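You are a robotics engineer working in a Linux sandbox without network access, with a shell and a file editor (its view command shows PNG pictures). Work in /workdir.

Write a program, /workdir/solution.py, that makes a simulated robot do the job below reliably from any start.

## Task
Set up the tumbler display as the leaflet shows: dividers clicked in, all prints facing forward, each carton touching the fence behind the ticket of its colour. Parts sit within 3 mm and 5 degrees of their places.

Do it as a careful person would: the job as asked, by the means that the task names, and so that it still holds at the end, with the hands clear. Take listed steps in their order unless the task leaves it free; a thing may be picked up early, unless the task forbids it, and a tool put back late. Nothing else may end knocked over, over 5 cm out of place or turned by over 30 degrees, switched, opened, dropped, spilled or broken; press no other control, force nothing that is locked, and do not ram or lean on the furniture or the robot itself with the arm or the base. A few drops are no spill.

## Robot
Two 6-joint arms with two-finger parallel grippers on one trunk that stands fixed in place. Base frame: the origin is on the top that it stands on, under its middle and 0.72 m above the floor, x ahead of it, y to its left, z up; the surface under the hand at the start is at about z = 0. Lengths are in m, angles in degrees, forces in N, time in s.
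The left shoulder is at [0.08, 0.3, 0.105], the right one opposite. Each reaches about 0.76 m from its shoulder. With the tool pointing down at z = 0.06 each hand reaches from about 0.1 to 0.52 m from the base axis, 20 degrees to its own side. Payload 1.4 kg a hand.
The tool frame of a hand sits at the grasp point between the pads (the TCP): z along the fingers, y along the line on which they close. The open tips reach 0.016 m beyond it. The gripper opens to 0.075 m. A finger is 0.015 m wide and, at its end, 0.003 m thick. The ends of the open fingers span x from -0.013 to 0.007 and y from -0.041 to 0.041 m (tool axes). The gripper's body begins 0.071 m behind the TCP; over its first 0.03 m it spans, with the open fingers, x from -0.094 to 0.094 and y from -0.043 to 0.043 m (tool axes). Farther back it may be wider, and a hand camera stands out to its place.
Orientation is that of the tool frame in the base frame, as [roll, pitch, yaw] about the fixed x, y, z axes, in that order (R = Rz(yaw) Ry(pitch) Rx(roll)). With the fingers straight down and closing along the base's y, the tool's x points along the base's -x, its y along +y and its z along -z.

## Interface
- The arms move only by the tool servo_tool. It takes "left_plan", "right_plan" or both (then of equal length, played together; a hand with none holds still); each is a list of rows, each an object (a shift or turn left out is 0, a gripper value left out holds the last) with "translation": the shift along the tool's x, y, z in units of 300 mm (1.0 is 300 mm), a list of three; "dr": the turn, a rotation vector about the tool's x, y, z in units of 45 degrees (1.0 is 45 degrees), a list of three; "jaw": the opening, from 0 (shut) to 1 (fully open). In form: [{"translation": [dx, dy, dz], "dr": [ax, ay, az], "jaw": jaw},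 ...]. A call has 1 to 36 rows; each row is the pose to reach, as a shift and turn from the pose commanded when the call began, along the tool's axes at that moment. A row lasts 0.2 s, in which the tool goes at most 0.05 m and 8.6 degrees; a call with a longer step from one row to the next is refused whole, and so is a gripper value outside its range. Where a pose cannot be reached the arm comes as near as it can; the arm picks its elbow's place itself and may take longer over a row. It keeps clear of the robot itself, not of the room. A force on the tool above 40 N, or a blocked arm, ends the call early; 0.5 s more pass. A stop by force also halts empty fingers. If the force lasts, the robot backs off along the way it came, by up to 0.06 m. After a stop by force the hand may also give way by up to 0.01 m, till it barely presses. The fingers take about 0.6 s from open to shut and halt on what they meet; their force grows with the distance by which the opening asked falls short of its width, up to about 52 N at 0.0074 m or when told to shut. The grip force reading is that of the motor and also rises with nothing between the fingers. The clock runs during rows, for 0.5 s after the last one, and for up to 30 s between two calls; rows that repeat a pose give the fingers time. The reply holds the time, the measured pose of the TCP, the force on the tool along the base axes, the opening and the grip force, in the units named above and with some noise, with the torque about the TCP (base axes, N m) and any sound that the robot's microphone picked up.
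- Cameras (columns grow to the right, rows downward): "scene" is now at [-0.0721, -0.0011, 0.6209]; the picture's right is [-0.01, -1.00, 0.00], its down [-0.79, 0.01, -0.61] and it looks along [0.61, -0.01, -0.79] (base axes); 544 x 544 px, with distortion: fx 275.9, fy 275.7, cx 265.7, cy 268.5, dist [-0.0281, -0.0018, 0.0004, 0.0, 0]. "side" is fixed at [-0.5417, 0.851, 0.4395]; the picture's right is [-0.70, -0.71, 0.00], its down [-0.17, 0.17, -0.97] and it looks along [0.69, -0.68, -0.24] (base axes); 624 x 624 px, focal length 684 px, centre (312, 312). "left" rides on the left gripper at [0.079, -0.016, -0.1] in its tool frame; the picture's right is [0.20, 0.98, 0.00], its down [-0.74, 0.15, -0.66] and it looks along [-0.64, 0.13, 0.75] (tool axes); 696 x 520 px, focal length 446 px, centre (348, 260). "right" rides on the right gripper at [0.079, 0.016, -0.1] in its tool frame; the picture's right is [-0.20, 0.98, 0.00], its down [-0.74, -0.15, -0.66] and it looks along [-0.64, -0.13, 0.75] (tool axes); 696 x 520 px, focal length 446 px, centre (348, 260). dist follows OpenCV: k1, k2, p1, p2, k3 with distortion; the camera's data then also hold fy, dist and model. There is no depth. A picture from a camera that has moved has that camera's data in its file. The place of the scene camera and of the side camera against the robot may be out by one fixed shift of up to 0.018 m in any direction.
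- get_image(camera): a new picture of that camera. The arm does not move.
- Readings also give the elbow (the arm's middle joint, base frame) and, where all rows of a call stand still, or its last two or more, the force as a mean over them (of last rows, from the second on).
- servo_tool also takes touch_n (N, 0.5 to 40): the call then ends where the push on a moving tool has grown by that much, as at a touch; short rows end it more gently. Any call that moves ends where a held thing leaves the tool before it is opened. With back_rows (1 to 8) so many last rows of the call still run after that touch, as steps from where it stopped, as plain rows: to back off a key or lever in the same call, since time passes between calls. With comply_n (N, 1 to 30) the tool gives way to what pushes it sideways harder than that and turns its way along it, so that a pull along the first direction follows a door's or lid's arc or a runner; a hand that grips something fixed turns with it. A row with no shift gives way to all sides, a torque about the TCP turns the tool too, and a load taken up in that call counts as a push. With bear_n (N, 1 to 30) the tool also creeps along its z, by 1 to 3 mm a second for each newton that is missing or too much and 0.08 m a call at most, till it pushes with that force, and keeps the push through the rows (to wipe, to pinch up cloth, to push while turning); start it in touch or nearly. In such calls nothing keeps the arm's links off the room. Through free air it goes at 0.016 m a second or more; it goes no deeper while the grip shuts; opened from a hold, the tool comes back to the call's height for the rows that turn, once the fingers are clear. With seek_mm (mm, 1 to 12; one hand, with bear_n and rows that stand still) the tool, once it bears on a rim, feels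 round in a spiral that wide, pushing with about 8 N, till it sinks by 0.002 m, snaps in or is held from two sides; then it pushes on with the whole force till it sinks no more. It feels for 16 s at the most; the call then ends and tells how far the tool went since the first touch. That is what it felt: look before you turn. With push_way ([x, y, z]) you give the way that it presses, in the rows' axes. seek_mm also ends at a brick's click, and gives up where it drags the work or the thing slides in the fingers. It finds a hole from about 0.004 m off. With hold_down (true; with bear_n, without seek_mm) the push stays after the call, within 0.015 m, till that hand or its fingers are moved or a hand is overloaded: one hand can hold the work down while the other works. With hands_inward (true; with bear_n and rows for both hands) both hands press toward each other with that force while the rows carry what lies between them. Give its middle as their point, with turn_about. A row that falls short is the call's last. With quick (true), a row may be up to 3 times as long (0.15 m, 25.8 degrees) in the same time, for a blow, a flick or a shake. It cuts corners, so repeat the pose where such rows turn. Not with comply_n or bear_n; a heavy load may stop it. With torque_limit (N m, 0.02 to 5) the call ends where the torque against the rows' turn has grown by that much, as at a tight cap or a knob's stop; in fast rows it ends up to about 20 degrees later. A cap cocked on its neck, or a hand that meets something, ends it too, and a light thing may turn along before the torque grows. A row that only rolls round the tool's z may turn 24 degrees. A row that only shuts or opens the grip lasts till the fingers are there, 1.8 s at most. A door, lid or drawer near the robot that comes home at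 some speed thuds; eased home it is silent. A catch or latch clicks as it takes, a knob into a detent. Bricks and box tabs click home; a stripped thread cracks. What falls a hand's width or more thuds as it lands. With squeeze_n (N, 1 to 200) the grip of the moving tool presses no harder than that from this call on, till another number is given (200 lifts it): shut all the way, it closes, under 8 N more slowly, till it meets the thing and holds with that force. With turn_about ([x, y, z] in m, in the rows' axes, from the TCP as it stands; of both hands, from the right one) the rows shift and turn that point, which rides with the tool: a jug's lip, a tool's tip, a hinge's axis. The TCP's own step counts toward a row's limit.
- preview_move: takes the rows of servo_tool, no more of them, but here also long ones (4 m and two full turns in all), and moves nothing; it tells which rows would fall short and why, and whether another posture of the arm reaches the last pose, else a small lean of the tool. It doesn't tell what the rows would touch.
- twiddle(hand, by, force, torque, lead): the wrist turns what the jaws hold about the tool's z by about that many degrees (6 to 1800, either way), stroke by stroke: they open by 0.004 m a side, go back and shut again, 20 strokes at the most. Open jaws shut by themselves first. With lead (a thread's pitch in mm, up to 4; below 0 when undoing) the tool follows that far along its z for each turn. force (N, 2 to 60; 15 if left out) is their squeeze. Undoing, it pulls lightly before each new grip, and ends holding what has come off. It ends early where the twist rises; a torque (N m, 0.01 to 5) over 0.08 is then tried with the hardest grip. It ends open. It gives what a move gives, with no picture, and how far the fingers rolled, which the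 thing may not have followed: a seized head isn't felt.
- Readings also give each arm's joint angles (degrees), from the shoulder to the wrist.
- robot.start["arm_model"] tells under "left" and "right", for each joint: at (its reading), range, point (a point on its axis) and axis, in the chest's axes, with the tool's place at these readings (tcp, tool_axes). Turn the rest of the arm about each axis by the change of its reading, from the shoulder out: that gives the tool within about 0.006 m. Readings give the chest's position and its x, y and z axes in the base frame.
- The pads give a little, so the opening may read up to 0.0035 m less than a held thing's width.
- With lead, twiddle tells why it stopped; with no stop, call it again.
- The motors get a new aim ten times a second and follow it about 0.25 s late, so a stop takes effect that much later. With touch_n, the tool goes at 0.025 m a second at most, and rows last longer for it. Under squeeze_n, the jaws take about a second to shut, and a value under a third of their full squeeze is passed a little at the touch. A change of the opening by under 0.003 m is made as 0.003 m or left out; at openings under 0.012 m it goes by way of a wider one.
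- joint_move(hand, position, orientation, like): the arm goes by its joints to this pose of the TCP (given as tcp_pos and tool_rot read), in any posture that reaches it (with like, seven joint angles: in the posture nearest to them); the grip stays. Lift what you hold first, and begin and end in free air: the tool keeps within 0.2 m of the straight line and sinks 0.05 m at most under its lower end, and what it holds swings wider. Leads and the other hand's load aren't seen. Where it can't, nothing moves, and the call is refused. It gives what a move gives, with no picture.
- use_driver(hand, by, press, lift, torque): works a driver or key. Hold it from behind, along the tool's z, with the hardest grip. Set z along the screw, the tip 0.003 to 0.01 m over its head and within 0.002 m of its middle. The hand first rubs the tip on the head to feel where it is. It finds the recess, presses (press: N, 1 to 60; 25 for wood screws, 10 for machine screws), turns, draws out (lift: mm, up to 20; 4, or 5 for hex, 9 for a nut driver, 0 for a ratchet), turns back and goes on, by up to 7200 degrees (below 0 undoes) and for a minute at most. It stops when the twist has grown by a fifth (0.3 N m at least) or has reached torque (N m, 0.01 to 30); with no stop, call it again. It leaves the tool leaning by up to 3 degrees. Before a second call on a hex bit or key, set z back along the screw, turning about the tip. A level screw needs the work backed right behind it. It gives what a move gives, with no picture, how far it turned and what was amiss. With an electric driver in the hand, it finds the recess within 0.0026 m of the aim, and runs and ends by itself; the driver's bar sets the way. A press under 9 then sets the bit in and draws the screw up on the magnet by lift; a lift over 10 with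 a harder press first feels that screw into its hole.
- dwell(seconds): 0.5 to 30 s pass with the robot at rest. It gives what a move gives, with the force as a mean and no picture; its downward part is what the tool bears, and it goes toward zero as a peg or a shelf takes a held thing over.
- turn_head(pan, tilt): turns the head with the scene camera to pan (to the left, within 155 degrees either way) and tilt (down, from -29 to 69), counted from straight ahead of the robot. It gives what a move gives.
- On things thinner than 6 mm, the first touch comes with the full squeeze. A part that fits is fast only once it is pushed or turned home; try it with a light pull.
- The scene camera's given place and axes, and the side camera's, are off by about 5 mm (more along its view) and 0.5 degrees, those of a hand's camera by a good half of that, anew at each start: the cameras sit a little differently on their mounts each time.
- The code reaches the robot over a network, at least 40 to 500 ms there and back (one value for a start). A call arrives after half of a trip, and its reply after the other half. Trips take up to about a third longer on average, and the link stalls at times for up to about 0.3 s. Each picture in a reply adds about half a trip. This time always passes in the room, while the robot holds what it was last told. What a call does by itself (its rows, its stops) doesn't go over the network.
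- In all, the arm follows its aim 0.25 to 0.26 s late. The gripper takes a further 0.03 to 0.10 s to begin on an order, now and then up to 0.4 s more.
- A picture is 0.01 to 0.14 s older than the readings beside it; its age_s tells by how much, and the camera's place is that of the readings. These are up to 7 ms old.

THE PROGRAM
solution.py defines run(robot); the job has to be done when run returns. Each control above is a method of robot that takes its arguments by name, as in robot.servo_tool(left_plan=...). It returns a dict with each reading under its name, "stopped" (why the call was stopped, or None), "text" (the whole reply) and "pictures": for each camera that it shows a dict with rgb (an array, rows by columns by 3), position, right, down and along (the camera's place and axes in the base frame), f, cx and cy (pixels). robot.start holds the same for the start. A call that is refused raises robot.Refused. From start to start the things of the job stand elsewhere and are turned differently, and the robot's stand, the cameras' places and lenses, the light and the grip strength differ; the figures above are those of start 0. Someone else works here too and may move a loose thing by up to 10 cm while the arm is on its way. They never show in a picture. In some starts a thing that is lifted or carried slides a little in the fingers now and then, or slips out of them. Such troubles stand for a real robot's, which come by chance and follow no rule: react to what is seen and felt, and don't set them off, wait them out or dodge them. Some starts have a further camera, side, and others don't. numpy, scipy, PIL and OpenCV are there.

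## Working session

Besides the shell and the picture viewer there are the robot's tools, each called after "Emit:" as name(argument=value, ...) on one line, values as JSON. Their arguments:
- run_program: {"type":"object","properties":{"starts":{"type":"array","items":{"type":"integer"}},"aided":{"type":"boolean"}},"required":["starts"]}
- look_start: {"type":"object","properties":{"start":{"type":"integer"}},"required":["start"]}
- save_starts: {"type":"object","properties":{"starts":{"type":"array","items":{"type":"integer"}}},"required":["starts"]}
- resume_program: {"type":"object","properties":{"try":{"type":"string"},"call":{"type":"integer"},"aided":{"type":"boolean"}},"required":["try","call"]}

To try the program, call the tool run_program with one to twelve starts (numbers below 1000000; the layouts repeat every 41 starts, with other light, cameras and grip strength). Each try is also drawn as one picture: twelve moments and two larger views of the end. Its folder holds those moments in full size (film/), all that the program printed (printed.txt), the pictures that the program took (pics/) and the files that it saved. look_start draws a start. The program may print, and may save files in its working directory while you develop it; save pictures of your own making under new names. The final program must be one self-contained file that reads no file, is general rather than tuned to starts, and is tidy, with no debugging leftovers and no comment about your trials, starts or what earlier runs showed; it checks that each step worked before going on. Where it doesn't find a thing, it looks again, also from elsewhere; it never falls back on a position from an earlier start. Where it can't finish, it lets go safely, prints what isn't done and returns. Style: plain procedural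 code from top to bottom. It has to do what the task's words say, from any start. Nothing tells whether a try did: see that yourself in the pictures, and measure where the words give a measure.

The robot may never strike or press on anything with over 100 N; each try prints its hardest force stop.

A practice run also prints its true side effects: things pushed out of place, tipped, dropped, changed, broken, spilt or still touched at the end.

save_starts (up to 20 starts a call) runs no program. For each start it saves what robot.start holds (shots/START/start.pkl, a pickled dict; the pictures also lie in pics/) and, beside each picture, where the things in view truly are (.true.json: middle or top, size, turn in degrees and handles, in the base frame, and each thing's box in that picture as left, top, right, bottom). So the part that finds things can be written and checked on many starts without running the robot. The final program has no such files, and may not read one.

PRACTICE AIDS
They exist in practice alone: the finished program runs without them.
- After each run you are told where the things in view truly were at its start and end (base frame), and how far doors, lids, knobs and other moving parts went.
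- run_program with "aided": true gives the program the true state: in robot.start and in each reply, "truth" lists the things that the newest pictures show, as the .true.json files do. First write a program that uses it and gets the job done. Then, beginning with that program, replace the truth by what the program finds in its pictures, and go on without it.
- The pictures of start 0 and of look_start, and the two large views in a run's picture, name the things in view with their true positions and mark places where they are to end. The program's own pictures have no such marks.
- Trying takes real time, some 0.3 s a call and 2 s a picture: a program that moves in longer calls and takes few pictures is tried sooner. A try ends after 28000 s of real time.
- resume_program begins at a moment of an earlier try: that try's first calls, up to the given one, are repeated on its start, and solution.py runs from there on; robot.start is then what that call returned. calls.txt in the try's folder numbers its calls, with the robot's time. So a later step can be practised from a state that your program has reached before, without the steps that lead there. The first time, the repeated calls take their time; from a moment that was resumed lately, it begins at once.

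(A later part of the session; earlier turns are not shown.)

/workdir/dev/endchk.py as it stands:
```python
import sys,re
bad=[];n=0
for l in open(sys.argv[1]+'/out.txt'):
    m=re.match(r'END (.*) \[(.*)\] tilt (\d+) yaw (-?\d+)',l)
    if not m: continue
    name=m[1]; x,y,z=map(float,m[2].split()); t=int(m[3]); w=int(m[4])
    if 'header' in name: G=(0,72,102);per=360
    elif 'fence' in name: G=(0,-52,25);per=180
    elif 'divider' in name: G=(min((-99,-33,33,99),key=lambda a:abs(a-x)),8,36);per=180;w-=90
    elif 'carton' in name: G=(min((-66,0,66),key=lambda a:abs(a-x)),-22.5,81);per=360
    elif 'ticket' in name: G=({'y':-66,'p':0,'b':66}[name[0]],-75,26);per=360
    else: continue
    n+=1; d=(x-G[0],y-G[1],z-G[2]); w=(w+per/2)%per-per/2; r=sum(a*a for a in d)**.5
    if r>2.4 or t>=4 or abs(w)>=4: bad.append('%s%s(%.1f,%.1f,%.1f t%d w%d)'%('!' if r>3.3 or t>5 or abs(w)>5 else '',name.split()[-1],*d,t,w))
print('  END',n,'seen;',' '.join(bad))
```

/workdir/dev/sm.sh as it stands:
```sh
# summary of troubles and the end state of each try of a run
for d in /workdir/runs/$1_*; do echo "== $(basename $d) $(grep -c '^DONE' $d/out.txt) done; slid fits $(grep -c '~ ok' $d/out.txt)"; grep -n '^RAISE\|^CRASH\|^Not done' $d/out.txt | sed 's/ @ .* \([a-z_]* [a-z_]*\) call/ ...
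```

```bash
cd /workdir; bash dev/sm.sh 055 150 24; for d in runs/055_*; do echo $d; grep 'offlook.*base' $d/out.txt | sed 's/    offlook //' | awk 'NR%3==0' | cut -c1-140; done
```

```text
== 055_start285 12 done; slid fits 4
129:RAISE 1 the deck is not where it was @ close_on lose 99
201:RAISE 2 the deck is not where it was @ measure lose 152
  END 12 seen; 
== 055_start3005 5 done; slid fits 2
123:RAISE 1 stopped in row 13 (right hand): the force on the tool passed its limit at 40 N (the readings are from after the stop); the commanded pose 
247:RAISE 2 stopped in row 18 (right hand): the force on the tool passed its limit at 46 N (the readings are from after the stop); the commanded pose 
441:RAISE 3 the deck is not where it was @ close_on lose 188
473:RAISE 4 the deck is not where it was @ close_on lose 204
502:RAISE 5 the deck is not where it was @ close_on lose 220
531:RAISE 6 the deck is not where it was @ close_on lose 236
560:RAISE 7 the deck is not where it was @ close_on lose 252
589:RAISE 8 the deck is not where it was @ close_on lose 268
936:RAISE 9 the header does not find its slot @ insert find_slot 572
1262:RAISE 10 the divider 3 does not find its slot @ insert find_slot 904
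1693:RAISE 11 the fence does not find its slot @ insert find_slot 1318
1799:RAISE 12 the fence does not find its slot @ insert find_slot 1399
1905:RAISE 13 the fence does not find its slot @ insert find_slot 1489
1986:RAISE 14 the fence is not where it was @ close_on lose 1559
2104:RAISE 15 the fence does not find its slot @ insert find_slot 1660
2210:RAISE 16 the fence does not find its slot @ insert find_slot 1752
2316:RAISE 17 the fence does not find its slot @ insert find_slot 1843
2532:RAISE 18 the fence does not find its slot @ insert find_slot 2034
2534:RAISE 19 the fence does not find its slot @ set_up persist 2034
2535:Not done: the fence at 0 mm, the carton at -66 mm, the carton at 0 mm, the carton at 66 mm, the ticket at -66 mm, the ticket at 0 mm, the ticket 
  END 12 seen; !fence(-124.4,383.4,-2.0 t2 w-35) !carton(216.9,-72.8,-18.0 t0 w140) !ticket(319.8,-63.0,-2.0 t0 w-35) !carton(295.1,64.9,-18.0 t0 w179) !ticket(304.8,-98.7,-2.0 t0 w-35) !carton(118.0,49.9,-18.0 t0 w177) !ticket(137.0,-28.3,-2.0 t0 w-35)
== 055_start3009 12 done; slid fits 4
893:RAISE 1 the pink carton does not sit right @ shelve release 723
1295:RAISE 2 the hand met something on its way to the ticket 2 @ take close_on 991
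1317:RAISE 3 the hand met something on its way to the ticket 2 @ take close_on 1004
1337:RAISE 4 the hand met something on its way to the ticket 2 @ take close_on 1015
1808:RAISE 5 the pink carton is not where it was @ measure lose 1373
1859:RAISE 6 the pink carton is not where it was @ measure lose 1398
1909:RAISE 7 the pink carton is not where it was @ measure lose 1423
1959:RAISE 8 the pink carton is not where it was @ measure lose 1448
2009:RAISE 9 the pink carton is not where it was @ measure lose 1473
2060:RAISE 10 the pink carton is not where it was @ measure lose 1498
2111:RAISE 11 the pink carton is not where it was @ measure lose 1523
2161:RAISE 12 the pink carton is not where it was @ measure lose 1548
2163:RAISE 13 the pink carton is not where it was @ set_up persist 1548
2164:Not done: the carton at 0 mm, the carton at 66 mm (the pink carton is not where it was).
2177:RAISE 14 the pink carton has swung in the fingers @ lay_down set_down 1559
2192:RAISE 15 the pink carton has swung in the fingers @ lay_down set_down 1572
2209:RAISE 16 the pink carton has swung in the fingers @ lay_down set_down 1587
2224:RAISE 17 the pink carton has swung in the fingers @ lay_down set_down 1600
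2246:RAISE 18 the pink carton is not where it was @ set_down lose 1623
  END 12 seen; board(0.2,2.4,0.0 t1 w0) !carton(-767.2,727.9,-773.0 t90 w-28) !carton(0.8,14.3,0.0 t0 w6)
runs/055_start285
deck [-0.7 -0.0 -0.2] base [5.7 3.0 2.6] bias [0.6 -0.4 -0.5 0.5 0.0 -3.7]
deck [1.7 -0.7 -4.7] base [-1.0 -1.1 -1.4] bias [0.9 -0.6 -0.3 -0.3 -1.5 2.3]
divider rack [-0.4 1.2 -1.4] base [6.2 8.5 1.2] bias [0.1 -0.2 -0.8 0.9 -0.0 -4.0]
deck [-0.1 0.9 2.1] base [4.9 7.7 2.8] bias [0.1 -0.3 -0.8 0.7 -0.1 -4.1]
deck [1.1 -5.5 -0.3] base [0.8 15.1 -3.1] bias [-0.2 -0.5 -1.5 1.2 0.5 -5.1]
deck [2.6 0.7 0.3] base [7.0 6.9 1.7] bias [0.1 -0.5 -0.9 1.3 -0.3 -4.0]
blue carton [-4.3 -0.8 1.5] base [5.4 6.4 3.8] bias [0.2 -0.6 0.0 0.5 -0.6 -3.8]
deck [-0.4 2.1 3.6] base [2.1 5.7 3.6] bias [0.1 -0.5 -0.3 0.1 -0.4 -3.7]
runs/055_start3005
deck [-0.1 1.1 0.5] base [5.3 2.4 -1.7] bias [0.7 -0.1 -1.1 3.0 0.4 2.3]
deck [1.2 1.7 0.3] base [6.0 1.3 -2.1] bias [0.9 -0.2 -1.3 3.1 0.5 2.1]
deck [1.7 0.6 1.6] base [5.6 0.4 -2.6] bias [0.9 -0.2 -1.3 3.3 0.5 2.2]
deck [0.3 -1.2 -0.7] base [13.2 1.1 -4.1] bias [1.4 -0.9 -0.5 3.2 0.5 2.0]
deck [2.0 0.7 1.3] base [11.6 0.6 -4.2] bias [0.3 -1.2 -0.3 3.0 0.7 1.9]
deck [0.4 -0.5 -0.6] base [-14.5 2.7 1.9] bias [0.2 -0.5 -0.6 -2.0 0.9 -1.4]
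deck [-2.8 1.7 -0.5] base [11.6 -1.4 -0.7] bias [0.8 -0.6 -0.4 2.9 1.0 2.7]
deck [-1.4 1.5 -0.2] base [10.3 -2.5 -4.2] bias [0.8 -0.6 -0.9 3.6 0.8 2.8]
deck [-3.1 0.0 -2.6] base [10.4 -1.7 -4.3] bias [0.8 -0.4 -1.2 3.7 1.0 2.7]
deck [5.2 -0.6 -0.1] base [14.3 0.1 -5.0] bias [0.6 -0.6 -1.2 3.7 1.1 2.2]
header rack [-0.2 5.5 0.8] base [28.1 -10.2 2.1] bias [1.5 -0.7 -0.8 6.0 0.6 3.6]
deck [-0.2 1.2 0.9] base [15.0 -3.1 -0.7] bias [1.0 -0.6 -0.8 4.0 1.0 2.5]
deck [10.3 -7.5 0.3] base [12.8 -0.2 -8.0] bias [0.3 -0.9 -1.7 4.1 0.8 1.8]
runs/055_start3009
deck [-0.1 -1.0 0.1] base [-9.0 1.2 -1.1] bias [-0.4 -0.5 -0.9 -1.1 0.7 -0.8]
divider rack [-4.0 1.7 -0.4] base [-10.5 -2.7 -1.2] bias [-0.6 -0.7 -1.2 -2.7 -1.5 -1.5]
deck [-1.6 0.3 -2.2] base [-8.3 -1.4 0.2] bias [-0.5 -0.5 -0.9 -3.3 -1.2 -1.1]
deck [-1.2 -2.7 -1.3] base [-7.2 -2.2 1.8] bias [-0.3 -0.0 -1.4 -3.1 -0.9 -1.2]
pink carton [1.3 -0.4 -0.2] base [-1.3 -4.9 0.9] bias [-0.6 -0.3 -1.1 -1.0 -1.4 -0.0]
blue carton [0.7 -6.0 -6.5] base [-1.7 -1.9 2.0] bias [-0.9 0.1 -1.2 -1.2 -0.8 -0.1]
deck [2.2 0.7 -0.2] base [-13.2 -4.7 1.2] bias [-0.4 0.1 -1.6 -3.0 -1.6 -0.9]
ticket rack [-0.5 -1.1 -1.1] base [-2.8 1.9 -1.6] bias [-0.6 -0.4 -0.9 -2.0 -0.8 0.0]
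deck [5.0 -9.3 0.2] base [-1.6 -3.8 2.5] bias [-0.7 -1.1 -0.3 -1.8 -0.6 -0.1]
deck [1.1 -1.1 2.1] base [-0.1 -0.1 1.2] bias [-1.2 -0.3 -0.7 -1.4 -0.7 -0.6]
deck [-0.6 -0.1 -0.5] base [-14.5 -4.6 2.4] bias [0.2 -0.0 -1.1 -3.6 -1.1 -0.2]
deck [-1.9 0.4 0.5] base [-14.2 1.4 6.6] bias [-0.1 0.7 -1.1 -4.4 -1.2 -0.5]
```

```bash
cd /workdir; sed -n 100,135p runs/055_start3005/out.txt | cut -c1-210; echo ...; sed -n 232,250p runs/055_start3005/out.txt | cut -c1-210;  echo ...; sed -n 425,475p runs/055_start3005/out.txt | cut -c1-210
```

```text
    v12 left  pink carton MISS 0.00/0 z=0.0 [0.0 0.0 0.0 | 0.0 -0.0 -0.0]
    v12 left  yellow carton MISS 0.00/0 z=0.0 [0.0 0.0 -0.0 | 0.0 0.0 -0.0]
    v12 left  blue carton MISS 0.00/0 z=0.0 [-0.0 0.0 0.0 | 0.0 -0.0 -0.0]
    v12 left  leaflet stand MISS 0.00/0 z=0.0 [-0.0 0.0 -0.0 | -0.0 0.0 -0.0]
    v12 left  deck MISS 0.00/0 z=0.0 [0.0 -0.0 -0.0 | -0.0 0.0 -0.0]
    v12 left  header rack MISS 0.00/0 z=0.0 [0.0 -0.0 -0.0 | -0.0 -0.0 0.0]
    v12 left  ticket rack MISS 0.00/0 z=0.0 [-0.0 0.0 0.0 | -0.0 0.0 -0.0]
  find divider rack False [] []
    travel left 0 gap [51 87 88 90 52] [50.8] [25 -30 72 48 0 0] [0] room [51]
    watch left ('spot',) 20 [0.89 0.90 0.97]
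    travel left 0 gap [51 91 90 89 48] [48.0] [59 -20 120 79 6 -91] [0] room [48]
    v13 left  pink carton MISS 0.00/0 z=0.0 [-0.0 0.0 0.0 | 0.0 0.0 0.0]
    v13 left  yellow carton MISS 0.00/0 z=0.0 [0.0 -0.0 0.0 | 0.0 -0.0 0.0]
    v13 left  blue carton MISS 0.00/0 z=0.0 [-0.0 0.0 -0.0 | -0.0 0.0 -0.0]
    v13 left  leaflet stand MISS 0.00/0 z=0.0 [-0.0 0.0 0.0 | 0.0 -0.0 0.0]
    v13 left  deck MISS 0.00/0 z=0.0 [-0.0 0.0 -0.0 | 0.0 0.0 0.0]
    v13 left  header rack MISS 0.00/0 z=0.0 [0.0 0.0 -0.0 | -0.0 -0.0 -0.0]
    v13 left  ticket rack MISS 0.00/0 z=0.0 [-0.0 0.0 0.0 | -0.0 -0.0 0.0]
  find divider rack False [] []
    travel left 0 gap [46 89 90 92 52] [45.9] [25 -30 72 48 0 0] [0] room [46]
    watch right ('spot',) 200 [0.89 1.06 1.07]
    travel right 1 gap [49 86 66 65 60] [49.2] [-50 28 62 79 -8 -23] [0] room [58]
  stopped: stopped in row 13 (right hand): the force on the tool passed its limit at 40 N (the readings are from after the stop); the commanded pose is now the measured one []
RAISE 1 stopped in row 13 (right hand): the force on the tool passed its limit at 40 N (the readings are from after the stop); the commanded pose is now the measured one @ set_up persist get_to_know survey watc
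Trouble: stopped in row 13 (right hand): the force on the tool passed its limit at 40 N (the readings are from after the stop); the commanded pose is now the measured one
    travel right 0 gap [79 82 87 82 52] [51.9] [-25 -30 72 48 0 0] [0] room [76]
    v14 scene deck ok 0.76/809 z=0.1 [0.1 0.0 0.0 | 0.0 -0.0 -0.0]
    v14 scene leaflet stand ok 0.88/608 z=0.3 [0.0 0.0 -0.1 | 0.0 -0.0 0.0]
    v14 scene yellow carton ok 0.92/231 z=0.5 [0.1 0.1 0.1 | -0.0 -0.0 0.2]
    v14 scene pink carton ok 0.86/231 z=0.6 [-0.2 -0.1 -0.0 | 0.0 -0.0 0.0]
    v14 scene blue carton ok 0.94/174 z=0.5 [0.1 -0.1 0.1 | -0.0 0.0 0.0]
  find divider rack False [0.22 0.22 0.22] [472.1 257.5 0.0 | 0.0 0.0 -44.9]
  find divider rack False [0.23 0.23 0.22] [470.2 252.6 0.0 | 0.0 0.0 135.1]
  find divider rack False [0.21 0.21 0.21] [474.5 260.6 0.0 | 0.0 0.0 -45.1]
    watch left ('spot',) 200 [0.83 0.86 0.87]
    travel left 0 gap [50 91 88 86 61] [50.4] [50 -3 101 79 -9 -17] [0] room [61]
...
    travel right 0 gap [55 90 88 85 52] [51.9] [-25 -30 72 48 0 0] [0] room [55]
    watch left ('spot',) 25 [0.92 1.01 1.06]
    travel left 0 gap [51 91 90 89 43] [43.4] [61 -18 124 79 17 -79] [0] room [43]
    v24 left  pink carton MISS 0.00/0 z=0.0 [0.0 0.0 0.0 | 0.0 -0.0 -0.0]
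    v24 left  yellow carton MISS 0.00/0 z=0.0 [0.0 0.0 0.0 | 0.0 -0.0 0.0]
    v24 left  blue carton MISS 0.00/0 z=0.0 [0.0 0.0 -0.0 | -0.0 -0.0 0.0]
    v24 left  leaflet stand MISS 0.00/0 z=0.0 [0.0 0.0 0.0 | 0.0 0.0 0.0]
    v24 left  deck MISS 0.00/0 z=0.0 [0.0 0.0 0.0 | 0.0 -0.0 -0.0]
    v24 left  header rack MISS 0.00/0 z=0.0 [-0.0 0.0 -0.0 | -0.0 -0.0 -0.0]
    v24 left  ticket rack MISS 0.00/0 z=0.0 [0.0 0.0 0.0 | -0.0 0.0 0.0]
  find divider rack False [] []
    travel left 0 gap [41 88 90 91 52] [40.7] [25 -30 72 48 0 0] [0] room [41]
    watch right ('spot',) 200 [1.08 1.10 1.13]
    travel right 0 gap [54 87 61 73 51] [50.7] [-73 41 64 79 -54 59] [0] room [51]
  stopped: stopped in row 18 (right hand): the force on the tool passed its limit at 46 N (the readings are from after the stop); the commanded pose is now the measured one []
RAISE 2 stopped in row 18 (right hand): the force on the tool passed its limit at 46 N (the readings are from after the stop); the commanded pose is now the measured one @ persist recover check_table survey wat
Trouble: stopped in row 18 (right hand): the force on the tool passed its limit at 46 N (the readings are from after the stop); the commanded pose is now the measured one
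    travel right 0 gap [33 44 91 84 52] [31.7] [-25 -30 72 48 0 0] [0] room [32]
    v25 scene deck ok 0.76/809 z=0.1 [-0.0 -0.0 0.0 | 0.0 -0.0 -0.0]
...
    v68 scene deck ok 0.72/565 z=0.4 [-0.4 -0.3 -0.0 | 0.0 0.0 0.1]
  drag 1 [-16.0 15.5 -0.1 | -0.0 -0.0 -7.0] lag [94.0 13.8 0.7 | 0.4 -0.1 -61.5] grip [4.1 1.6 -10.9 | 9.4 -17.9 -44.3] 0.0297 [12.9 -8.7 -1. ]
    v69 left  deck ok 0.84/264 z=0.6 [3.2 -0.7 0.3 | 0.1 0.1 1.5]
    v70 scene deck ok 0.72/581 z=0.7 [0.1 0.7 0.0 | -0.0 0.0 -0.0]
  drag 1 [-3.8 13.1 -0.1 | -0.0 -0.0 -3.4] lag [90.8 25.4 0.6 | 0.4 -0.1 -61.4] grip [5.2 2.5 -10.2 | 10.2 -16.7 -44.4] 0.0302 [14.5 -9.4 -4.3]
    v71 left  deck ok 0.90/361 z=1.3 [-4.0 -1.7 0.8 | -0.3 0.5 -0.2]
    v72 scene deck ok 0.75/658 z=1.0 [2.3 1.0 -0.0 | 0.0 0.0 0.3]
DRAG left deck [-30.0 72.0 38.0 | 179.6 -0.0 11.8] 8 of 12 [292.5 72.1 -0.1 | 0.0 -0.0 157.5] [294.5 125.8 0.0 | 0.0 0.0 -79.2]
    standoff [10 40] [-1 43 24] [99 93] [4 5]
    travel left 3 gap [-1 100 116 79 40] [-0.6] [-45 35 66 86 3 -22] [0] room [-1]
    v73 left  deck ok 0.93/355 z=1.1 [1.7 -0.9 -0.3 | -0.2 -0.2 -0.2]
    offlook deck [-0.1 1.1 0.5] base [5.3 2.4 -1.7] bias [0.7 -0.1 -1.1 3.0 0.4 2.3]
    travel left 3 gap [34 63 70 50 10] [10.2] [-49 44 57 86 3 -26] [0] room [10]
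    v74 left  deck ok 0.89/386 z=0.3 [-0.4 0.3 -0.0 | -0.0 0.1 -0.1]
    v75 left  deck ok 0.87/362 z=0.9 [-0.2 -0.5 0.5 | -0.0 0.1 0.2]
  gripped 0.0032 [0.6 -5.3 -14.8 | 0.8 -1.3 0.2]
RAISE 3 the deck is not where it was @ persist do_step arrange drag_deck close_on lose call 188
Trouble: the deck is not where it was
    travel left 3 gap [0 83 124 124 52] [0.5] [25 -30 72 48 0 0] [0] room [0]
    v76 scene deck ok 0.76/823 z=0.4 [0.1 -0.2 -0.0 | 0.0 0.0 0.2]
    v76 scene leaflet stand ok 0.83/468 z=0.2 [0.0 0.0 0.0 | 0.0 0.0 0.0]
    v76 scene yellow carton ok 0.90/231 z=0.3 [-0.0 -0.0 0.0 | -0.0 -0.0 0.0]
    v76 scene pink carton ok 0.88/231 z=0.4 [-0.1 -0.0 -0.0 | 0.0 0.0 0.0]
    v76 scene blue carton MISS 0.21/174 z=0.1 [0.0 0.0 -0.0 | 0.0 -0.0 0.0]
  find deck False [0.71 0.71 0.71] [293.4 72.2 0.0 | 0.0 0.0 157.9]
    v77 scene deck ok 0.76/824 z=0.0 [0.6 0.4 -0.0 | -0.0 0.0 -0.0]
  find blue carton False [0.80 0.80 0.80] [232.1 -64.5 0.0 | 0.0 0.0 -11.7]
  find blue carton True [0.36 0.35 0.30] [328.7 -79.4 28.0 | -73.5 -62.3 62.3]
    v77 scene blue carton ok 0.95/174 z=0.1 [0.5 -0.0 0.0 | 0.0 0.0 -0.0]
    v78 scene deck ok 0.76/826 z=0.0 [-0.0 0.0 -0.0 | -0.0 0.0 0.0]
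    v78 scene leaflet stand ok 0.83/468 z=0.2 [0.0 0.0 -0.0 | 0.0 0.0 0.0]
    v78 scene yellow carton ok 0.90/231 z=0.2 [-0.0 -0.0 0.0 | -0.0 -0.0 0.0]
    v78 scene pink carton ok 0.88/231 z=0.3 [-0.1 -0.0 -0.0 | 0.0 0.0 0.0]
    v78 scene blue carton ok 0.96/174 z=0.1 [-0.0 0.0 0.0 | 0.0 0.0 0.0]
  deck ease [0.00 0.00 0.00 0.00 0.00 0.00 0.00 0.00 0.00 0.00 0.00 0.00] 0.0
   candidate [233.0 171.7 0.0 | -0.0 -0.0 -102.1] [1.00 0.15 -0.06 2.00]
   candidate [253.0 231.7 0.0 | 0.0 0.0 -82.1] [1.00 0.36 -0.08 1.00]
   candidate [253.0 151.7 0.0 | 0.0 0.0 -72.1] [1.00 0.61 -0.12 2.00]
   candidate [273.0 131.7 0.0 | 0.0 0.0 -72.1] [0.71 0.78 -0.12 2.00]
DRAG left deck [-30.0 72.0 38.0 | 179.6 -0.0 11.8] 9 of 13 [293.0 71.7 0.0 | -0.0 -0.0 157.9] [273.0 131.7 0.0 | 0.0 0.0 -72.1]
    standoff [16 42] [-5 45 25] [100 95] [5 5]
    travel left 0 gap [51 123 125 112 49] [49.0] [-45 34 67 86 3 -23] [0] room [49]
    v79 left  deck ok 0.94/365 z=0.5 [0.1 -0.1 -0.7 | -0.0 -0.1 -0.3]
    offlook deck [1.0 0.2 0.5] base [5.2 1.7 -1.6] bias [0.8 -0.1 -1.2 3.0 0.5 2.1]
    travel left 3 gap [42 42 59 61 20] [19.7] [-49 44 57 87 3 -26] [0] room [20]
    v80 left  deck ok 0.89/378 z=0.5 [0.5 1.2 -0.1 | 0.1 -0.0 -0.1]
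    v81 left  deck ok 0.87/365 z=0.8 [-0.6 -0.4 0.4 | -0.1 0.1 0.1]
  gripped 0.0 [-0.2 -5.9 -16.6 | 0.2 -1.1 -0.2]
RAISE 4 the deck is not where it was @ persist do_step arrange drag_deck close_on lose call 204
Trouble: the deck is not where it was
    travel left 3 gap [10 105 125 124 52] [10.2] [25 -30 72 48 0 0] [0] room [10]
```

```bash
cd /workdir; sed -n 1590,1695p runs/055_start3005/out.txt | cut -c1-190
```

```text
    standoff [23 44] [1 5 23] [171 167] [12 12]
    travel left 1 gap [28 53 75 92 43] [28.2] [-27 46 50 80 -14 109] [0] room [28]
    v493 left  header rack ok 0.85/190 z=1.5 [-2.9 1.6 6.0 | 0.8 0.3 0.1]
    offlook header rack [3.3 -1.5 -4.8] base [12.5 -3.6 -4.6] bias [0.7 -0.5 -0.9 3.6 1.1 2.6]
    travel left 3 gap [38 34 29 25 21] [21.5] [-27 45 55 75 -14 108] [0] room [21]
    v494 left  header rack ok 0.82/185 z=1.2 [-1.3 -0.8 -0.3 | 0.1 0.0 0.2]
    v494 left  fence ok 0.82/57 z=1.3 [-0.2 0.2 -0.2 | -4.1 0.2 -0.1]
    v495 left  header rack ok 0.85/179 z=1.1 [-0.6 -0.5 -0.8 | 0.1 -0.0 0.1]
    v495 left  fence ok 0.82/59 z=0.6 [-0.1 0.1 -0.2 | 0.1 0.2 0.0]
  gripped 0.0022 [1.5 -0.1 -3.4 | -5.0 0.5 -0.9]
    v496 left  fence ok 0.96/34 z=0.7 [0.3 0.0 -1.9 | 0.2 -0.5 -0.0]
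  ways [0.9 5.6 3.2 9.6] 1 1 [2.4 3.5]
    standoff [-0 45] [-27 18 40] [22 21] [24 8]
    travel left 3 gap [14 90 63 42 24] [13.7] [-0 -40 135 84 22 -80] [3] room [14]
    v497 left  deck ok 0.75/224 z=1.9 [6.5 -3.5 -0.5 | -0.2 -0.0 -0.7]
    offlook deck [5.2 -0.6 -0.1] base [14.3 0.1 -5.0] bias [0.6 -0.6 -1.2 3.7 1.1 2.2]
    travel left 3 gap [26 54 48 65 -0] [-0.3] [-10 -34 142 67 21 -90] [2] room [-0]
    watch right ('fence', 'deck') 200 [6.25 6.82 7.42]
    travel right 0 gap [48 89 88 83 54] [47.9] [40 -1 92 79 -40 -70] [0] room [53]
    v498 left  deck ok 0.76/172 z=0.9 [0.1 0.6 -1.5 | 0.4 0.0 -0.2]
    v499 right deck ok 0.82/265 z=1.5 [-1.3 0.9 3.0 | 0.9 0.1 -0.2]
    v499 right fence ok 0.79/147 z=0.7 [1.0 0.2 -0.5 | 0.1 0.4 -0.1]
    v500 left  fence ok 0.99/35 z=0.4 [-0.0 -0.1 0.0 | -0.1 -0.0 -0.0]
  offset [1.5 3.6 46.9 | -3.9 4.7 -0.7] sd [1.7 0.4 0.6 | 0.4 0.3 0.2] [array([-0.4, -0.2, -0.3])]
  TRUE fence in deck [-2.7 -59.4 80.0] believed [-3.4 -58.3 80.3] tilt 6 yaw 179 [0.054, 0.106]
    v501 left  deck ok 0.81/129 z=0.9 [-0.2 -0.3 -0.1 | 0.2 0.2 -0.2]
    v502 right deck ok 0.80/192 z=0.6 [0.0 0.1 0.3 | 0.1 -0.0 0.0]
    v502 right fence ok 0.67/140 z=0.6 [0.1 0.2 -0.4 | 0.1 -0.4 -0.1]
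    v503 left  fence ok 0.88/35 z=0.3 [-0.2 -0.1 0.1 | -0.0 0.0 0.0]
  offset [0.4 2.6 26.3 | -3.8 4.0 -0.8] sd [1.5 0.3 0.5 | 0.3 0.3 0.2] [array([1.1, 1.7, 1.3])]
  TRUE fence in deck [-1.9 -58.2 58.0] believed [-1.9 -57.5 58.5] tilt 6 yaw 179 [0.032, 0.084]
    settle [-2.8 6.9 5.8] [0.00 0.00 0.00 0.00 0.00 0.00]
    settle [-5.4 3.7 1.6] [-0.80 -0.03 0.80 -0.80 0.59 -0.80]
    settle [-7.7 3.0 0.2] [-0.80 0.30 0.80 -0.80 0.80 -0.80]
    settle [-6.2 3.1 1.8] [-0.80 0.14 0.80 -0.80 0.69 -0.80]
    settle [-5.7 3.7 1.2] [-0.80 0.36 0.80 -0.80 0.71 -0.80]
  feel [0 0 -1] from [-2.3 2.8 19.1] to [-2.5 4.8 20.1] held 3
    trail 20.4/0.0 20.4/0.5 20.1/1.0
  feel [0 1 0] from [-1.2 9.5 15.4] to [-1.1 19.6 19.6] free 1
    trail 19.6,19.6/0.0
    v504 right deck ok 0.83/264 z=0.8 [-0.1 0.1 0.1 | 0.1 -0.1 -0.0]
    v505 left  deck ok 0.81/126 z=1.1 [-1.2 1.1 0.2 | 0.1 0.1 0.2]
    v506 right fence ok 0.78/148 z=0.5 [0.1 0.1 0.2 | 0.2 0.3 -0.0]
    v507 left  fence ok 0.99/35 z=0.4 [-0.2 -0.1 0.1 | -0.1 0.0 0.0]
  offset [0.6 28.4 26.9 | -2.2 4.6 -1.7] sd [1.2 0.2 0.4 | 0.3 0.3 0.2] [array([ 0.6, -1.8, -1.6])]
  TRUE fence in deck [-2.3 -84.7 59.0] believed [-2.5 -84.4 60.2] tilt 6 yaw 178 [0.033, 0.086]
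    v508 left  deck ok 0.78/132 z=0.9 [1.0 -0.8 -0.4 | -0.0 -0.2 -0.1]
    v509 right deck ok 0.79/182 z=0.6 [0.0 0.1 0.1 | 0.1 -0.0 0.0]
    v509 right fence MISS 0.59/121 z=0.4 [0.0 0.1 -0.5 | -0.0 -0.3 -0.0]
    v510 left  fence ok 0.84/35 z=0.3 [-0.0 -0.1 0.0 | -0.1 -0.0 -0.0]
  offset [-2.3 1.9 22.8 | -3.7 4.6 -0.9] sd [1.7 0.3 1.4 | 0.3 1.0 0.2] [array([0.7, 1.3, 0.8])]
  TRUE fence in deck [0.0 -57.9 55.0] believed [0.5 -56.9 56.1] tilt 6 yaw 179 [0.029, 0.082]
    settle [-5.5 3.4 1.5] [-0.80 0.25 0.80 -0.80 0.66 -0.80]
    settle [-4.6 1.9 3.6] [-0.80 -0.17 0.80 -0.80 0.78 -0.80]
    settle [-5.1 2.8 1.8] [-0.80 0.18 0.80 -0.80 0.69 -0.80]
    settle [-5.5 3.5 2.2] [-0.80 0.05 0.80 -0.80 0.57 -0.80]
    settle [-5.5 4.2 -0.2] [-0.80 0.34 0.80 -0.80 0.60 -0.80]
  feel [0 0 -1] from [-1.8 1.2 17.7] to [-2.3 2.6 11.4] held 7
    trail 17.0/0.0 16.6/0.5 15.5/1.0 14.0/1.0 12.6/1.0 11.5/1.0 11.4/1.0
  feel [0 1 0] from [-1.8 2.7 11.6] to [-3.1 11.3 12.9] free 1
    trail 11.3,12.9/0.0
    v511 right deck ok 0.81/255 z=0.7 [0.0 0.1 0.1 | 0.1 -0.0 -0.0]
    v512 left  deck ok 0.83/112 z=0.9 [-0.4 0.5 0.7 | -0.0 -0.0 0.1]
    v513 right fence ok 0.75/148 z=0.2 [0.1 0.0 0.1 | 0.1 0.1 -0.0]
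    v514 left  fence ok 0.97/35 z=0.2 [-0.1 -0.0 0.0 | 0.0 0.0 0.0]
  offset [-2.0 18.7 26.2 | -2.6 4.8 -2.0] sd [1.1 0.2 0.4 | 0.3 0.3 0.2] [array([0.2, 0.3, 0. ])]
  TRUE fence in deck [0.2 -76.1 59.0] believed [0.0 -75.3 59.9] tilt 6 yaw 178 [0.033, 0.086]
    v515 left  deck ok 0.71/124 z=0.6 [-0.2 -0.2 -0.7 | -0.0 0.0 0.0]
    v516 right deck ok 0.79/190 z=0.6 [0.0 0.1 0.1 | 0.0 0.0 -0.0]
    v516 right fence ok 0.63/142 z=0.4 [-0.2 0.1 -0.3 | 0.0 -0.1 -0.0]
    v517 left  fence ok 0.99/35 z=0.2 [-0.1 -0.1 0.1 | -0.0 0.0 0.0]
  offset [-4.0 5.9 22.2 | -3.5 4.9 -1.0] sd [1.2 0.2 0.4 | 0.3 0.3 0.2] [array([-2.4, -1.6, -1.5])]
  TRUE fence in deck [1.7 -61.6 55.0] believed [2.0 -61.1 56.1] tilt 7 yaw 179 [0.029, 0.082]
    settle [-5.8 3.0 2.1] [-0.80 0.11 0.80 -0.80 0.61 -0.80]
    settle [-6.2 2.9 1.7] [-0.80 0.15 0.80 -0.80 0.61 -0.80]
    settle [-6.1 2.8 1.3] [-0.80 0.15 0.80 -0.80 0.61 -0.80]
    settle [-5.2 3.2 2.7] [-0.80 -0.00 0.80 -0.80 0.60 -0.80]
    settle [-5.6 3.6 1.2] [-0.80 0.36 0.80 -0.80 0.55 -0.80]
  feel [0 0 -1] from [-2.4 3.7 19.1] to [-2.9 6.1 11.1] held 7
    trail 18.7/0.0 17.4/0.5 17.0/0.5 15.4/1.0 13.2/1.0 11.3/1.0 11.1/1.0
  feel [0 1 0] from [-2.8 6.8 11.1] to [-2.7 15.8 11.6] free 1
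    trail 15.8,11.6/0.0
    v518 right deck ok 0.80/259 z=1.1 [-0.1 0.2 0.1 | 0.0 -0.0 -0.0]
    v519 left  deck ok 0.85/125 z=0.3 [-0.3 0.4 0.2 | 0.0 0.0 0.1]
    v520 right fence ok 0.77/148 z=0.5 [0.5 -0.0 -0.0 | 0.1 -0.1 -0.0]
    v521 left  fence ok 0.89/35 z=0.2 [0.0 0.0 0.1 | -0.1 0.0 -0.0]
  offset [-0.8 23.3 25.7 | -2.5 4.8 -2.0] sd [1.0 0.2 0.3 | 0.3 0.2 0.2] [array([ 0. , -0.7, -1.7])]
  TRUE fence in deck [-1.1 -80.4 59.0] believed [-1.2 -79.8 59.4] tilt 6 yaw 178 [0.032, 0.085]
    v522 left  deck ok 0.80/133 z=0.8 [0.7 -0.7 -0.2 | 0.0 -0.0 -0.2]
    v523 right deck ok 0.77/181 z=0.7 [0.0 0.1 0.1 | 0.0 0.0 -0.0]
    v523 right fence MISS 0.57/118 z=0.7 [-0.1 0.1 -0.8 | -0.0 -0.5 -0.0]
    v524 left  fence ok 0.98/35 z=0.9 [-0.1 -0.2 0.2 | -0.3 0.1 0.0]
  offset [-2.6 0.8 23.0 | -4.0 4.9 -0.8] sd [1.6 0.3 1.3 | 0.3 1.0 0.2] [array([ 1.1, -0.5,  1.9])]
  TRUE fence in deck [0.9 -56.7 56.0] believed [0.7 -55.9 56.8] tilt 7 yaw 179 [0.029, 0.082]
    settle [-6.5 3.5 1.3] [-0.80 0.33 0.80 -0.80 0.67 -0.80]
    settle [-5.7 3.2 2.3] [-0.80 0.19 0.80 -0.80 0.66 -0.80]
    settle [-6.0 3.4 0.6] [-0.80 0.61 0.80 -0.80 0.66 -0.80]
    settle [-4.9 3.4 2.4] [-0.80 0.20 0.80 -0.80 0.64 -0.80]
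    settle [-7.0 3.0 0.6] [-0.80 0.56 0.80 -0.80 0.69 -0.80]
  feel [0 0 -1] from [-3.3 1.0 18.4] to [-2.1 1.1 11.3] held 7
    trail 19.2/0.0 18.9/0.5 16.7/1.0 14.8/1.0 12.7/1.0 11.4/1.0 11.3/1.0
  feel [0 1 0] from [-2.0 1.5 11.2] to [-2.6 9.8 11.3] free 1
    trail 9.8,11.3/0.0
RAISE 11 the fence does not find its slot @ set_up persist do_step set_in insert find_slot call 1318
Trouble: the fence does not find its slot
    travel right 0 gap [49 83 88 89 52] [48.7] [-25 -30 72 48 0 0] [0] room [49]
```

```bash
cd /workdir; sed -n 1,22p runs/055_start3005/out.txt | cut -c1-150; echo ....; sed -n 1,14p runs/054_start3005/out.txt | cut -c1-150; grep -n "find divider rack" runs/054_start3005/out.txt runs/055_start3005/out.txt | grep -v "\[\] \[\]" | cut -c1-170 | head -30; sed -n 76,163p src/l_survey.py
```

```text
    v1 left  left fingers ok 0.96/130 z=1.3 [0.8 -2.1 1.5 | 0.2 0.3 0.1]
    v2 right right fingers ok 0.95/130 z=1.6 [2.4 -3.9 -0.5 | 0.0 0.2 0.1]
  find header rack False [0.64 0.64 0.63] [623.4 145.1 0.0 | -0.0 -0.0 -135.3]
    v3 scene header rack ok 0.75/587 z=0.3 [0.0 0.2 -3.0 | -0.1 -0.1 0.0]
  find leaflet stand False [0.77 0.77 0.77] [383.6 -247.4 0.0 | -0.0 -0.0 -127.5]
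    v3 scene leaflet stand ok 0.87/626 z=1.5 [0.2 -2.8 5.0 | 0.5 0.0 -0.6]
  find deck False [0.70 0.70 0.70] [352.4 35.4 0.0 | 0.0 0.0 140.2]
    v3 scene deck ok 0.75/826 z=0.0 [0.3 0.5 -0.0 | 0.0 0.0 -0.0]
  find divider rack False [0.22 0.22 0.22] [471.9 247.6 0.0 | 0.0 0.0 134.7]
  find yellow carton False [0.78 0.78 0.78] [90.9 -149.9 0.0 | 0.0 0.0 130.6]
    v3 scene yellow carton ok 0.91/231 z=0.3 [-2.0 0.4 0.1 | -0.0 -0.0 -0.2]
  find pink carton False [0.71 0.70 0.70] [215.0 -253.3 0.0 | 0.0 0.0 168.0]
    v3 scene pink carton ok 0.89/231 z=0.3 [0.8 0.0 -0.2 | -0.0 0.1 0.1]
  find blue carton False [0.79 0.79 0.79] [236.0 -70.8 0.0 | -0.0 -0.0 -101.5]
    v3 scene blue carton ok 0.94/174 z=0.3 [-0.0 0.3 0.3 | -0.0 0.0 0.1]
  find ticket rack False [0.33 0.30 0.30] [52.5 -116.8 0.0 | 0.0 0.0 46.4]
  find divider rack False [0.23 0.23 0.22] [469.7 240.9 0.0 | 0.0 0.0 134.7]
  find ticket rack False [0.42 0.39 0.39] [52.3 -123.1 0.0 | -0.0 -0.0 -134.9]
    v4 scene ticket rack ok 0.83/423 z=0.1 [0.2 0.1 0.1 | -0.0 -0.0 -0.0]
  find divider rack False [0.20 0.20 0.20] [475.2 250.7 0.0 | 0.0 0.0 -45.5]
    watch left ('spot',) 200 [0.87 0.88 0.88]
    travel left 0 gap [50 90 88 88 52] [50.1] [89 0 107 70 20 63] [0] room [52]
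....
    v1 left  left fingers ok 0.96/130 z=1.3 [0.8 -2.1 1.5 | 0.2 0.3 0.1]
    v2 right right fingers ok 0.95/130 z=1.6 [2.4 -3.9 -0.5 | 0.0 0.2 0.1]
  find header rack False [0.64 0.64 0.63] [623.3 145.2 0.0 | -0.0 -0.0 -135.3]
    v3 scene header rack ok 0.75/587 z=0.3 [0.0 0.2 -3.0 | -0.1 -0.1 0.0]
  find leaflet stand False [0.78 0.77 0.77] [382.9 -247.1 0.0 | -0.0 -0.0 -127.3]
    v3 scene leaflet stand ok 0.87/626 z=1.5 [-0.1 -2.1 5.0 | 0.5 0.0 -0.8]
  find deck False [0.70 0.70 0.69] [351.2 35.2 0.0 | 0.0 0.0 140.2]
    v3 scene deck ok 0.75/826 z=0.0 [-0.4 -0.3 -0.0 | 0.0 0.0 -0.0]
  find divider rack False [0.22 0.22 0.22] [473.7 248.4 0.0 | 0.0 0.0 135.0]
  find yellow carton False [0.78 0.78 0.78] [91.4 -150.5 0.0 | 0.0 0.0 -49.5]
    v3 scene yellow carton ok 0.90/231 z=0.3 [1.1 -0.4 0.2 | 0.0 0.1 -0.1]
  find pink carton False [0.70 0.70 0.70] [214.9 -253.3 0.0 | 0.0 0.0 168.1]
    v3 scene pink carton ok 0.88/231 z=0.2 [0.8 0.0 -0.2 | -0.0 0.1 -0.0]
  find blue carton False [0.79 0.79 0.79] [236.2 -70.8 0.0 | 0.0 0.0 168.6]
runs/054_start3005/out.txt:9:  find divider rack False [0.22 0.22 0.22] [473.7 248.4 0.0 | 0.0 0.0 135.0]
runs/054_start3005/out.txt:17:  find divider rack False [0.23 0.23 0.22] [470.1 241.0 0.0 | 0.0 0.0 134.6]
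runs/054_start3005/out.txt:20:  find divider rack False [0.20 0.20 0.20] [475.5 251.2 0.0 | 0.0 0.0 -45.2]
runs/054_start3005/out.txt:74:  find divider rack False [0.38 0.19 0.18] [484.0 261.5 0.0 | 0.0 0.0 -45.0]
runs/055_start3005/out.txt:9:  find divider rack False [0.22 0.22 0.22] [471.9 247.6 0.0 | 0.0 0.0 134.7]
runs/055_start3005/out.txt:17:  find divider rack False [0.23 0.23 0.22] [469.7 240.9 0.0 | 0.0 0.0 134.7]
runs/055_start3005/out.txt:20:  find divider rack False [0.20 0.20 0.20] [475.2 250.7 0.0 | 0.0 0.0 -45.5]
runs/055_start3005/out.txt:30:  find divider rack False [0.09 0.09 0.08] [584.7 697.8 0.0 | 0.0 0.0 105.9]
runs/055_start3005/out.txt:74:  find divider rack False [0.22 0.20 0.18] [493.9 -232.4 0.0 | -0.0 -0.0 -157.8]
runs/055_start3005/out.txt:85:  find divider rack False [0.15 0.14 0.14] [534.3 164.9 0.0 | 0.0 0.0 45.1]
runs/055_start3005/out.txt:131:  find divider rack False [0.22 0.22 0.22] [472.1 257.5 0.0 | 0.0 0.0 -44.9]
runs/055_start3005/out.txt:132:  find divider rack False [0.23 0.23 0.22] [470.2 252.6 0.0 | 0.0 0.0 135.1]
runs/055_start3005/out.txt:133:  find divider rack False [0.21 0.21 0.21] [474.5 260.6 0.0 | 0.0 0.0 -45.1]
runs/055_start3005/out.txt:187:  find divider rack False [0.10 0.09 0.05] [18.6 -233.7 0.0 | 0.0 0.0 -14.8]
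runs/055_start3005/out.txt:198:  find divider rack False [0.22 0.22 0.21] [501.3 103.0 0.0 | 0.0 0.0 134.8]
runs/055_start3005/out.txt:231:  find divider rack False [0.13 0.11 0.11] [531.9 156.2 0.0 | -0.0 -0.0 -136.2]
runs/055_start3005/out.txt:255:  find divider rack False [0.22 0.22 0.22] [476.5 258.0 0.0 | 0.0 0.0 135.4]
runs/055_start3005/out.txt:256:  find divider rack False [0.23 0.22 0.22] [475.5 259.2 0.0 | 0.0 0.0 -44.9]
runs/055_start3005/out.txt:257:  find divider rack False [0.20 0.20 0.20] [474.4 255.8 0.0 | 0.0 0.0 -44.9]
runs/055_start3005/out.txt:300:  find divider rack False [0.22 0.14 0.09] [369.0 -400.3 0.0 | -0.0 -0.0 -127.8]
runs/055_start3005/out.txt:311:  find divider rack False [0.22 0.21 0.19] [-41.6 -160.5 0.0 | 0.0 0.0 132.4]
runs/055_start3005/out.txt:323:  find divider rack False [0.41 0.41 0.40] [472.9 260.2 0.0 | 0.0 0.0 -44.5]

def nearer_first(point):
    return sorted(HANDS, key=lambda hand: norm(point[:2] - BASE[hand][:2]))


def survey():
    """Finds what is missing: with the head, which turns if need be, and where that can't see, with a free hand."""
    robot, (pan, tilt) = WORLD['robot'], WORLD['robot'].start['head pan, tilt']
    for swing in (0, 30, -30):
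        if missing():
            if swing:
                robot.turn_head(pan=pan + swing, tilt=tilt)
            view = take_view('scene')
            for name in missing():
                find(view, name)
            if swing:
                robot.turn_head(pan=pan, tilt=tilt)
    table, view = spots(range(75, 600, 25), range(-650, 651, 25), [20]), None
    table = table[np.min([norm(table - BASE[hand], axis=1) for hand in HANDS], 0) < 0.55]
    table = table[gap(table[:, None], 0, obstacles(*missing())[1:]) > 0]
    need = np.where(gap(table[:, None], 0, boxes_of(set(missing()) & set(THINGS))) < 0.1, 8.0, 1.0)
    for _ in range(12):
        if set(missing()) <= {'leaflet stand'}:
            break
        need[visible(view or take_view('scene'), table)] *= 0.25
        around = norm(table[:, None] - table, axis=2) < 0.08
        k = (around @ need).argmax()
        need[around[k]] *= 0.4
        set_thing('spot', None, shift(*table[k, :2]), [0] * 6, shape=SHAPES['spot'])
        WORLD['unknown'] = [box(shift(0.65), (1000, 2000, max(STANDING.get(name, 0.04) for name in missing()) / MM))]
        for hand in nearer_first(table[k]):
            if not riders_of(hand) and watch(hand, 'spot'):
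                view = take_view(hand)
                for name in sorted(set(STANDING) & set(THINGS), key=lambda name: name in missing()):
                    if THINGS[name]['on'] is None and locate(view, name):
                        THINGS[name]['lost'] = False
                for name in missing():
                    find(view, name)
                park(hand)
                break
        WORLD['unknown'] = []
    if 'leaflet stand' in THINGS:
        THINGS['leaflet stand']['lost'] = False
    for name in set(missing()) - {'leaflet stand'}:
        raise Trouble(f'the {name} is nowhere to be seen')


def inspect(name, hands, facing=ANYHOW):
    """Takes a close look at a thing with the first of these hands that can. Tells whether it was seen."""
    for hand in hands:
        if not riders_of(hand):
            base = THINGS[name]['on']
            if base in HANDS:
                base = None
            else:
                park(other(hand))
            if watch(hand, name, *[base] * bool(base), facing=facing):
                parts = [part for part in riders_of(base or name) if 'votes' in THINGS[part] and part != name]
                return name in look([hand], *[base] * bool(base), name, *parts)
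    return False


def read_tickets():
    """Looks at the tickets in their rack for their colours and their fronts. Tells whether the colours are clear."""
    tickets = list(RACKS['ticket rack'])
    for name in riders_of('ticket rack') * 2:
        if THINGS[name]['votes'].max() < 0.25 or THINGS[name]['paints'].max() < 0.5:
            inspect(name, nearer_first(pose_of(name)[:3, 3]), FACE_ON)
    usual = np.sign(sum(THINGS[name]['votes'] for name in tickets))
    paints = np.array([THINGS[name]['paints'] for name in tickets])
    colours = linear_sum_assignment(-paints)[1]
    for name, colour in zip(tickets, colours):
        THINGS[name].update(colour=list(LANES)[colour], votes=THINGS[name]['votes'] + 0.2 * usual)
        face_front(name)
        DEV.say('  ticket', name, THINGS[name]['colour'], g(THINGS[name]['paints']), g(THINGS[name]['votes'], 2))  #D
    return np.median(paints[range(3), colours]) > 0.4


def get_to_know():
    """Looks closely at all things of the job, for their exact places, their colours and their fronts."""
    survey()
    for hand in HANDS:
        inspect('deck', [hand])
    for name in ('divider rack', 'header rack', 'ticket rack'):
        hands = nearer_first(pose_of(name)[:3, 3])
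        if not inspect(name, hands, FACE_ON if name == 'ticket rack' else ANYHOW):
            inspect(name, hands[::-1])
    read_tickets()
```

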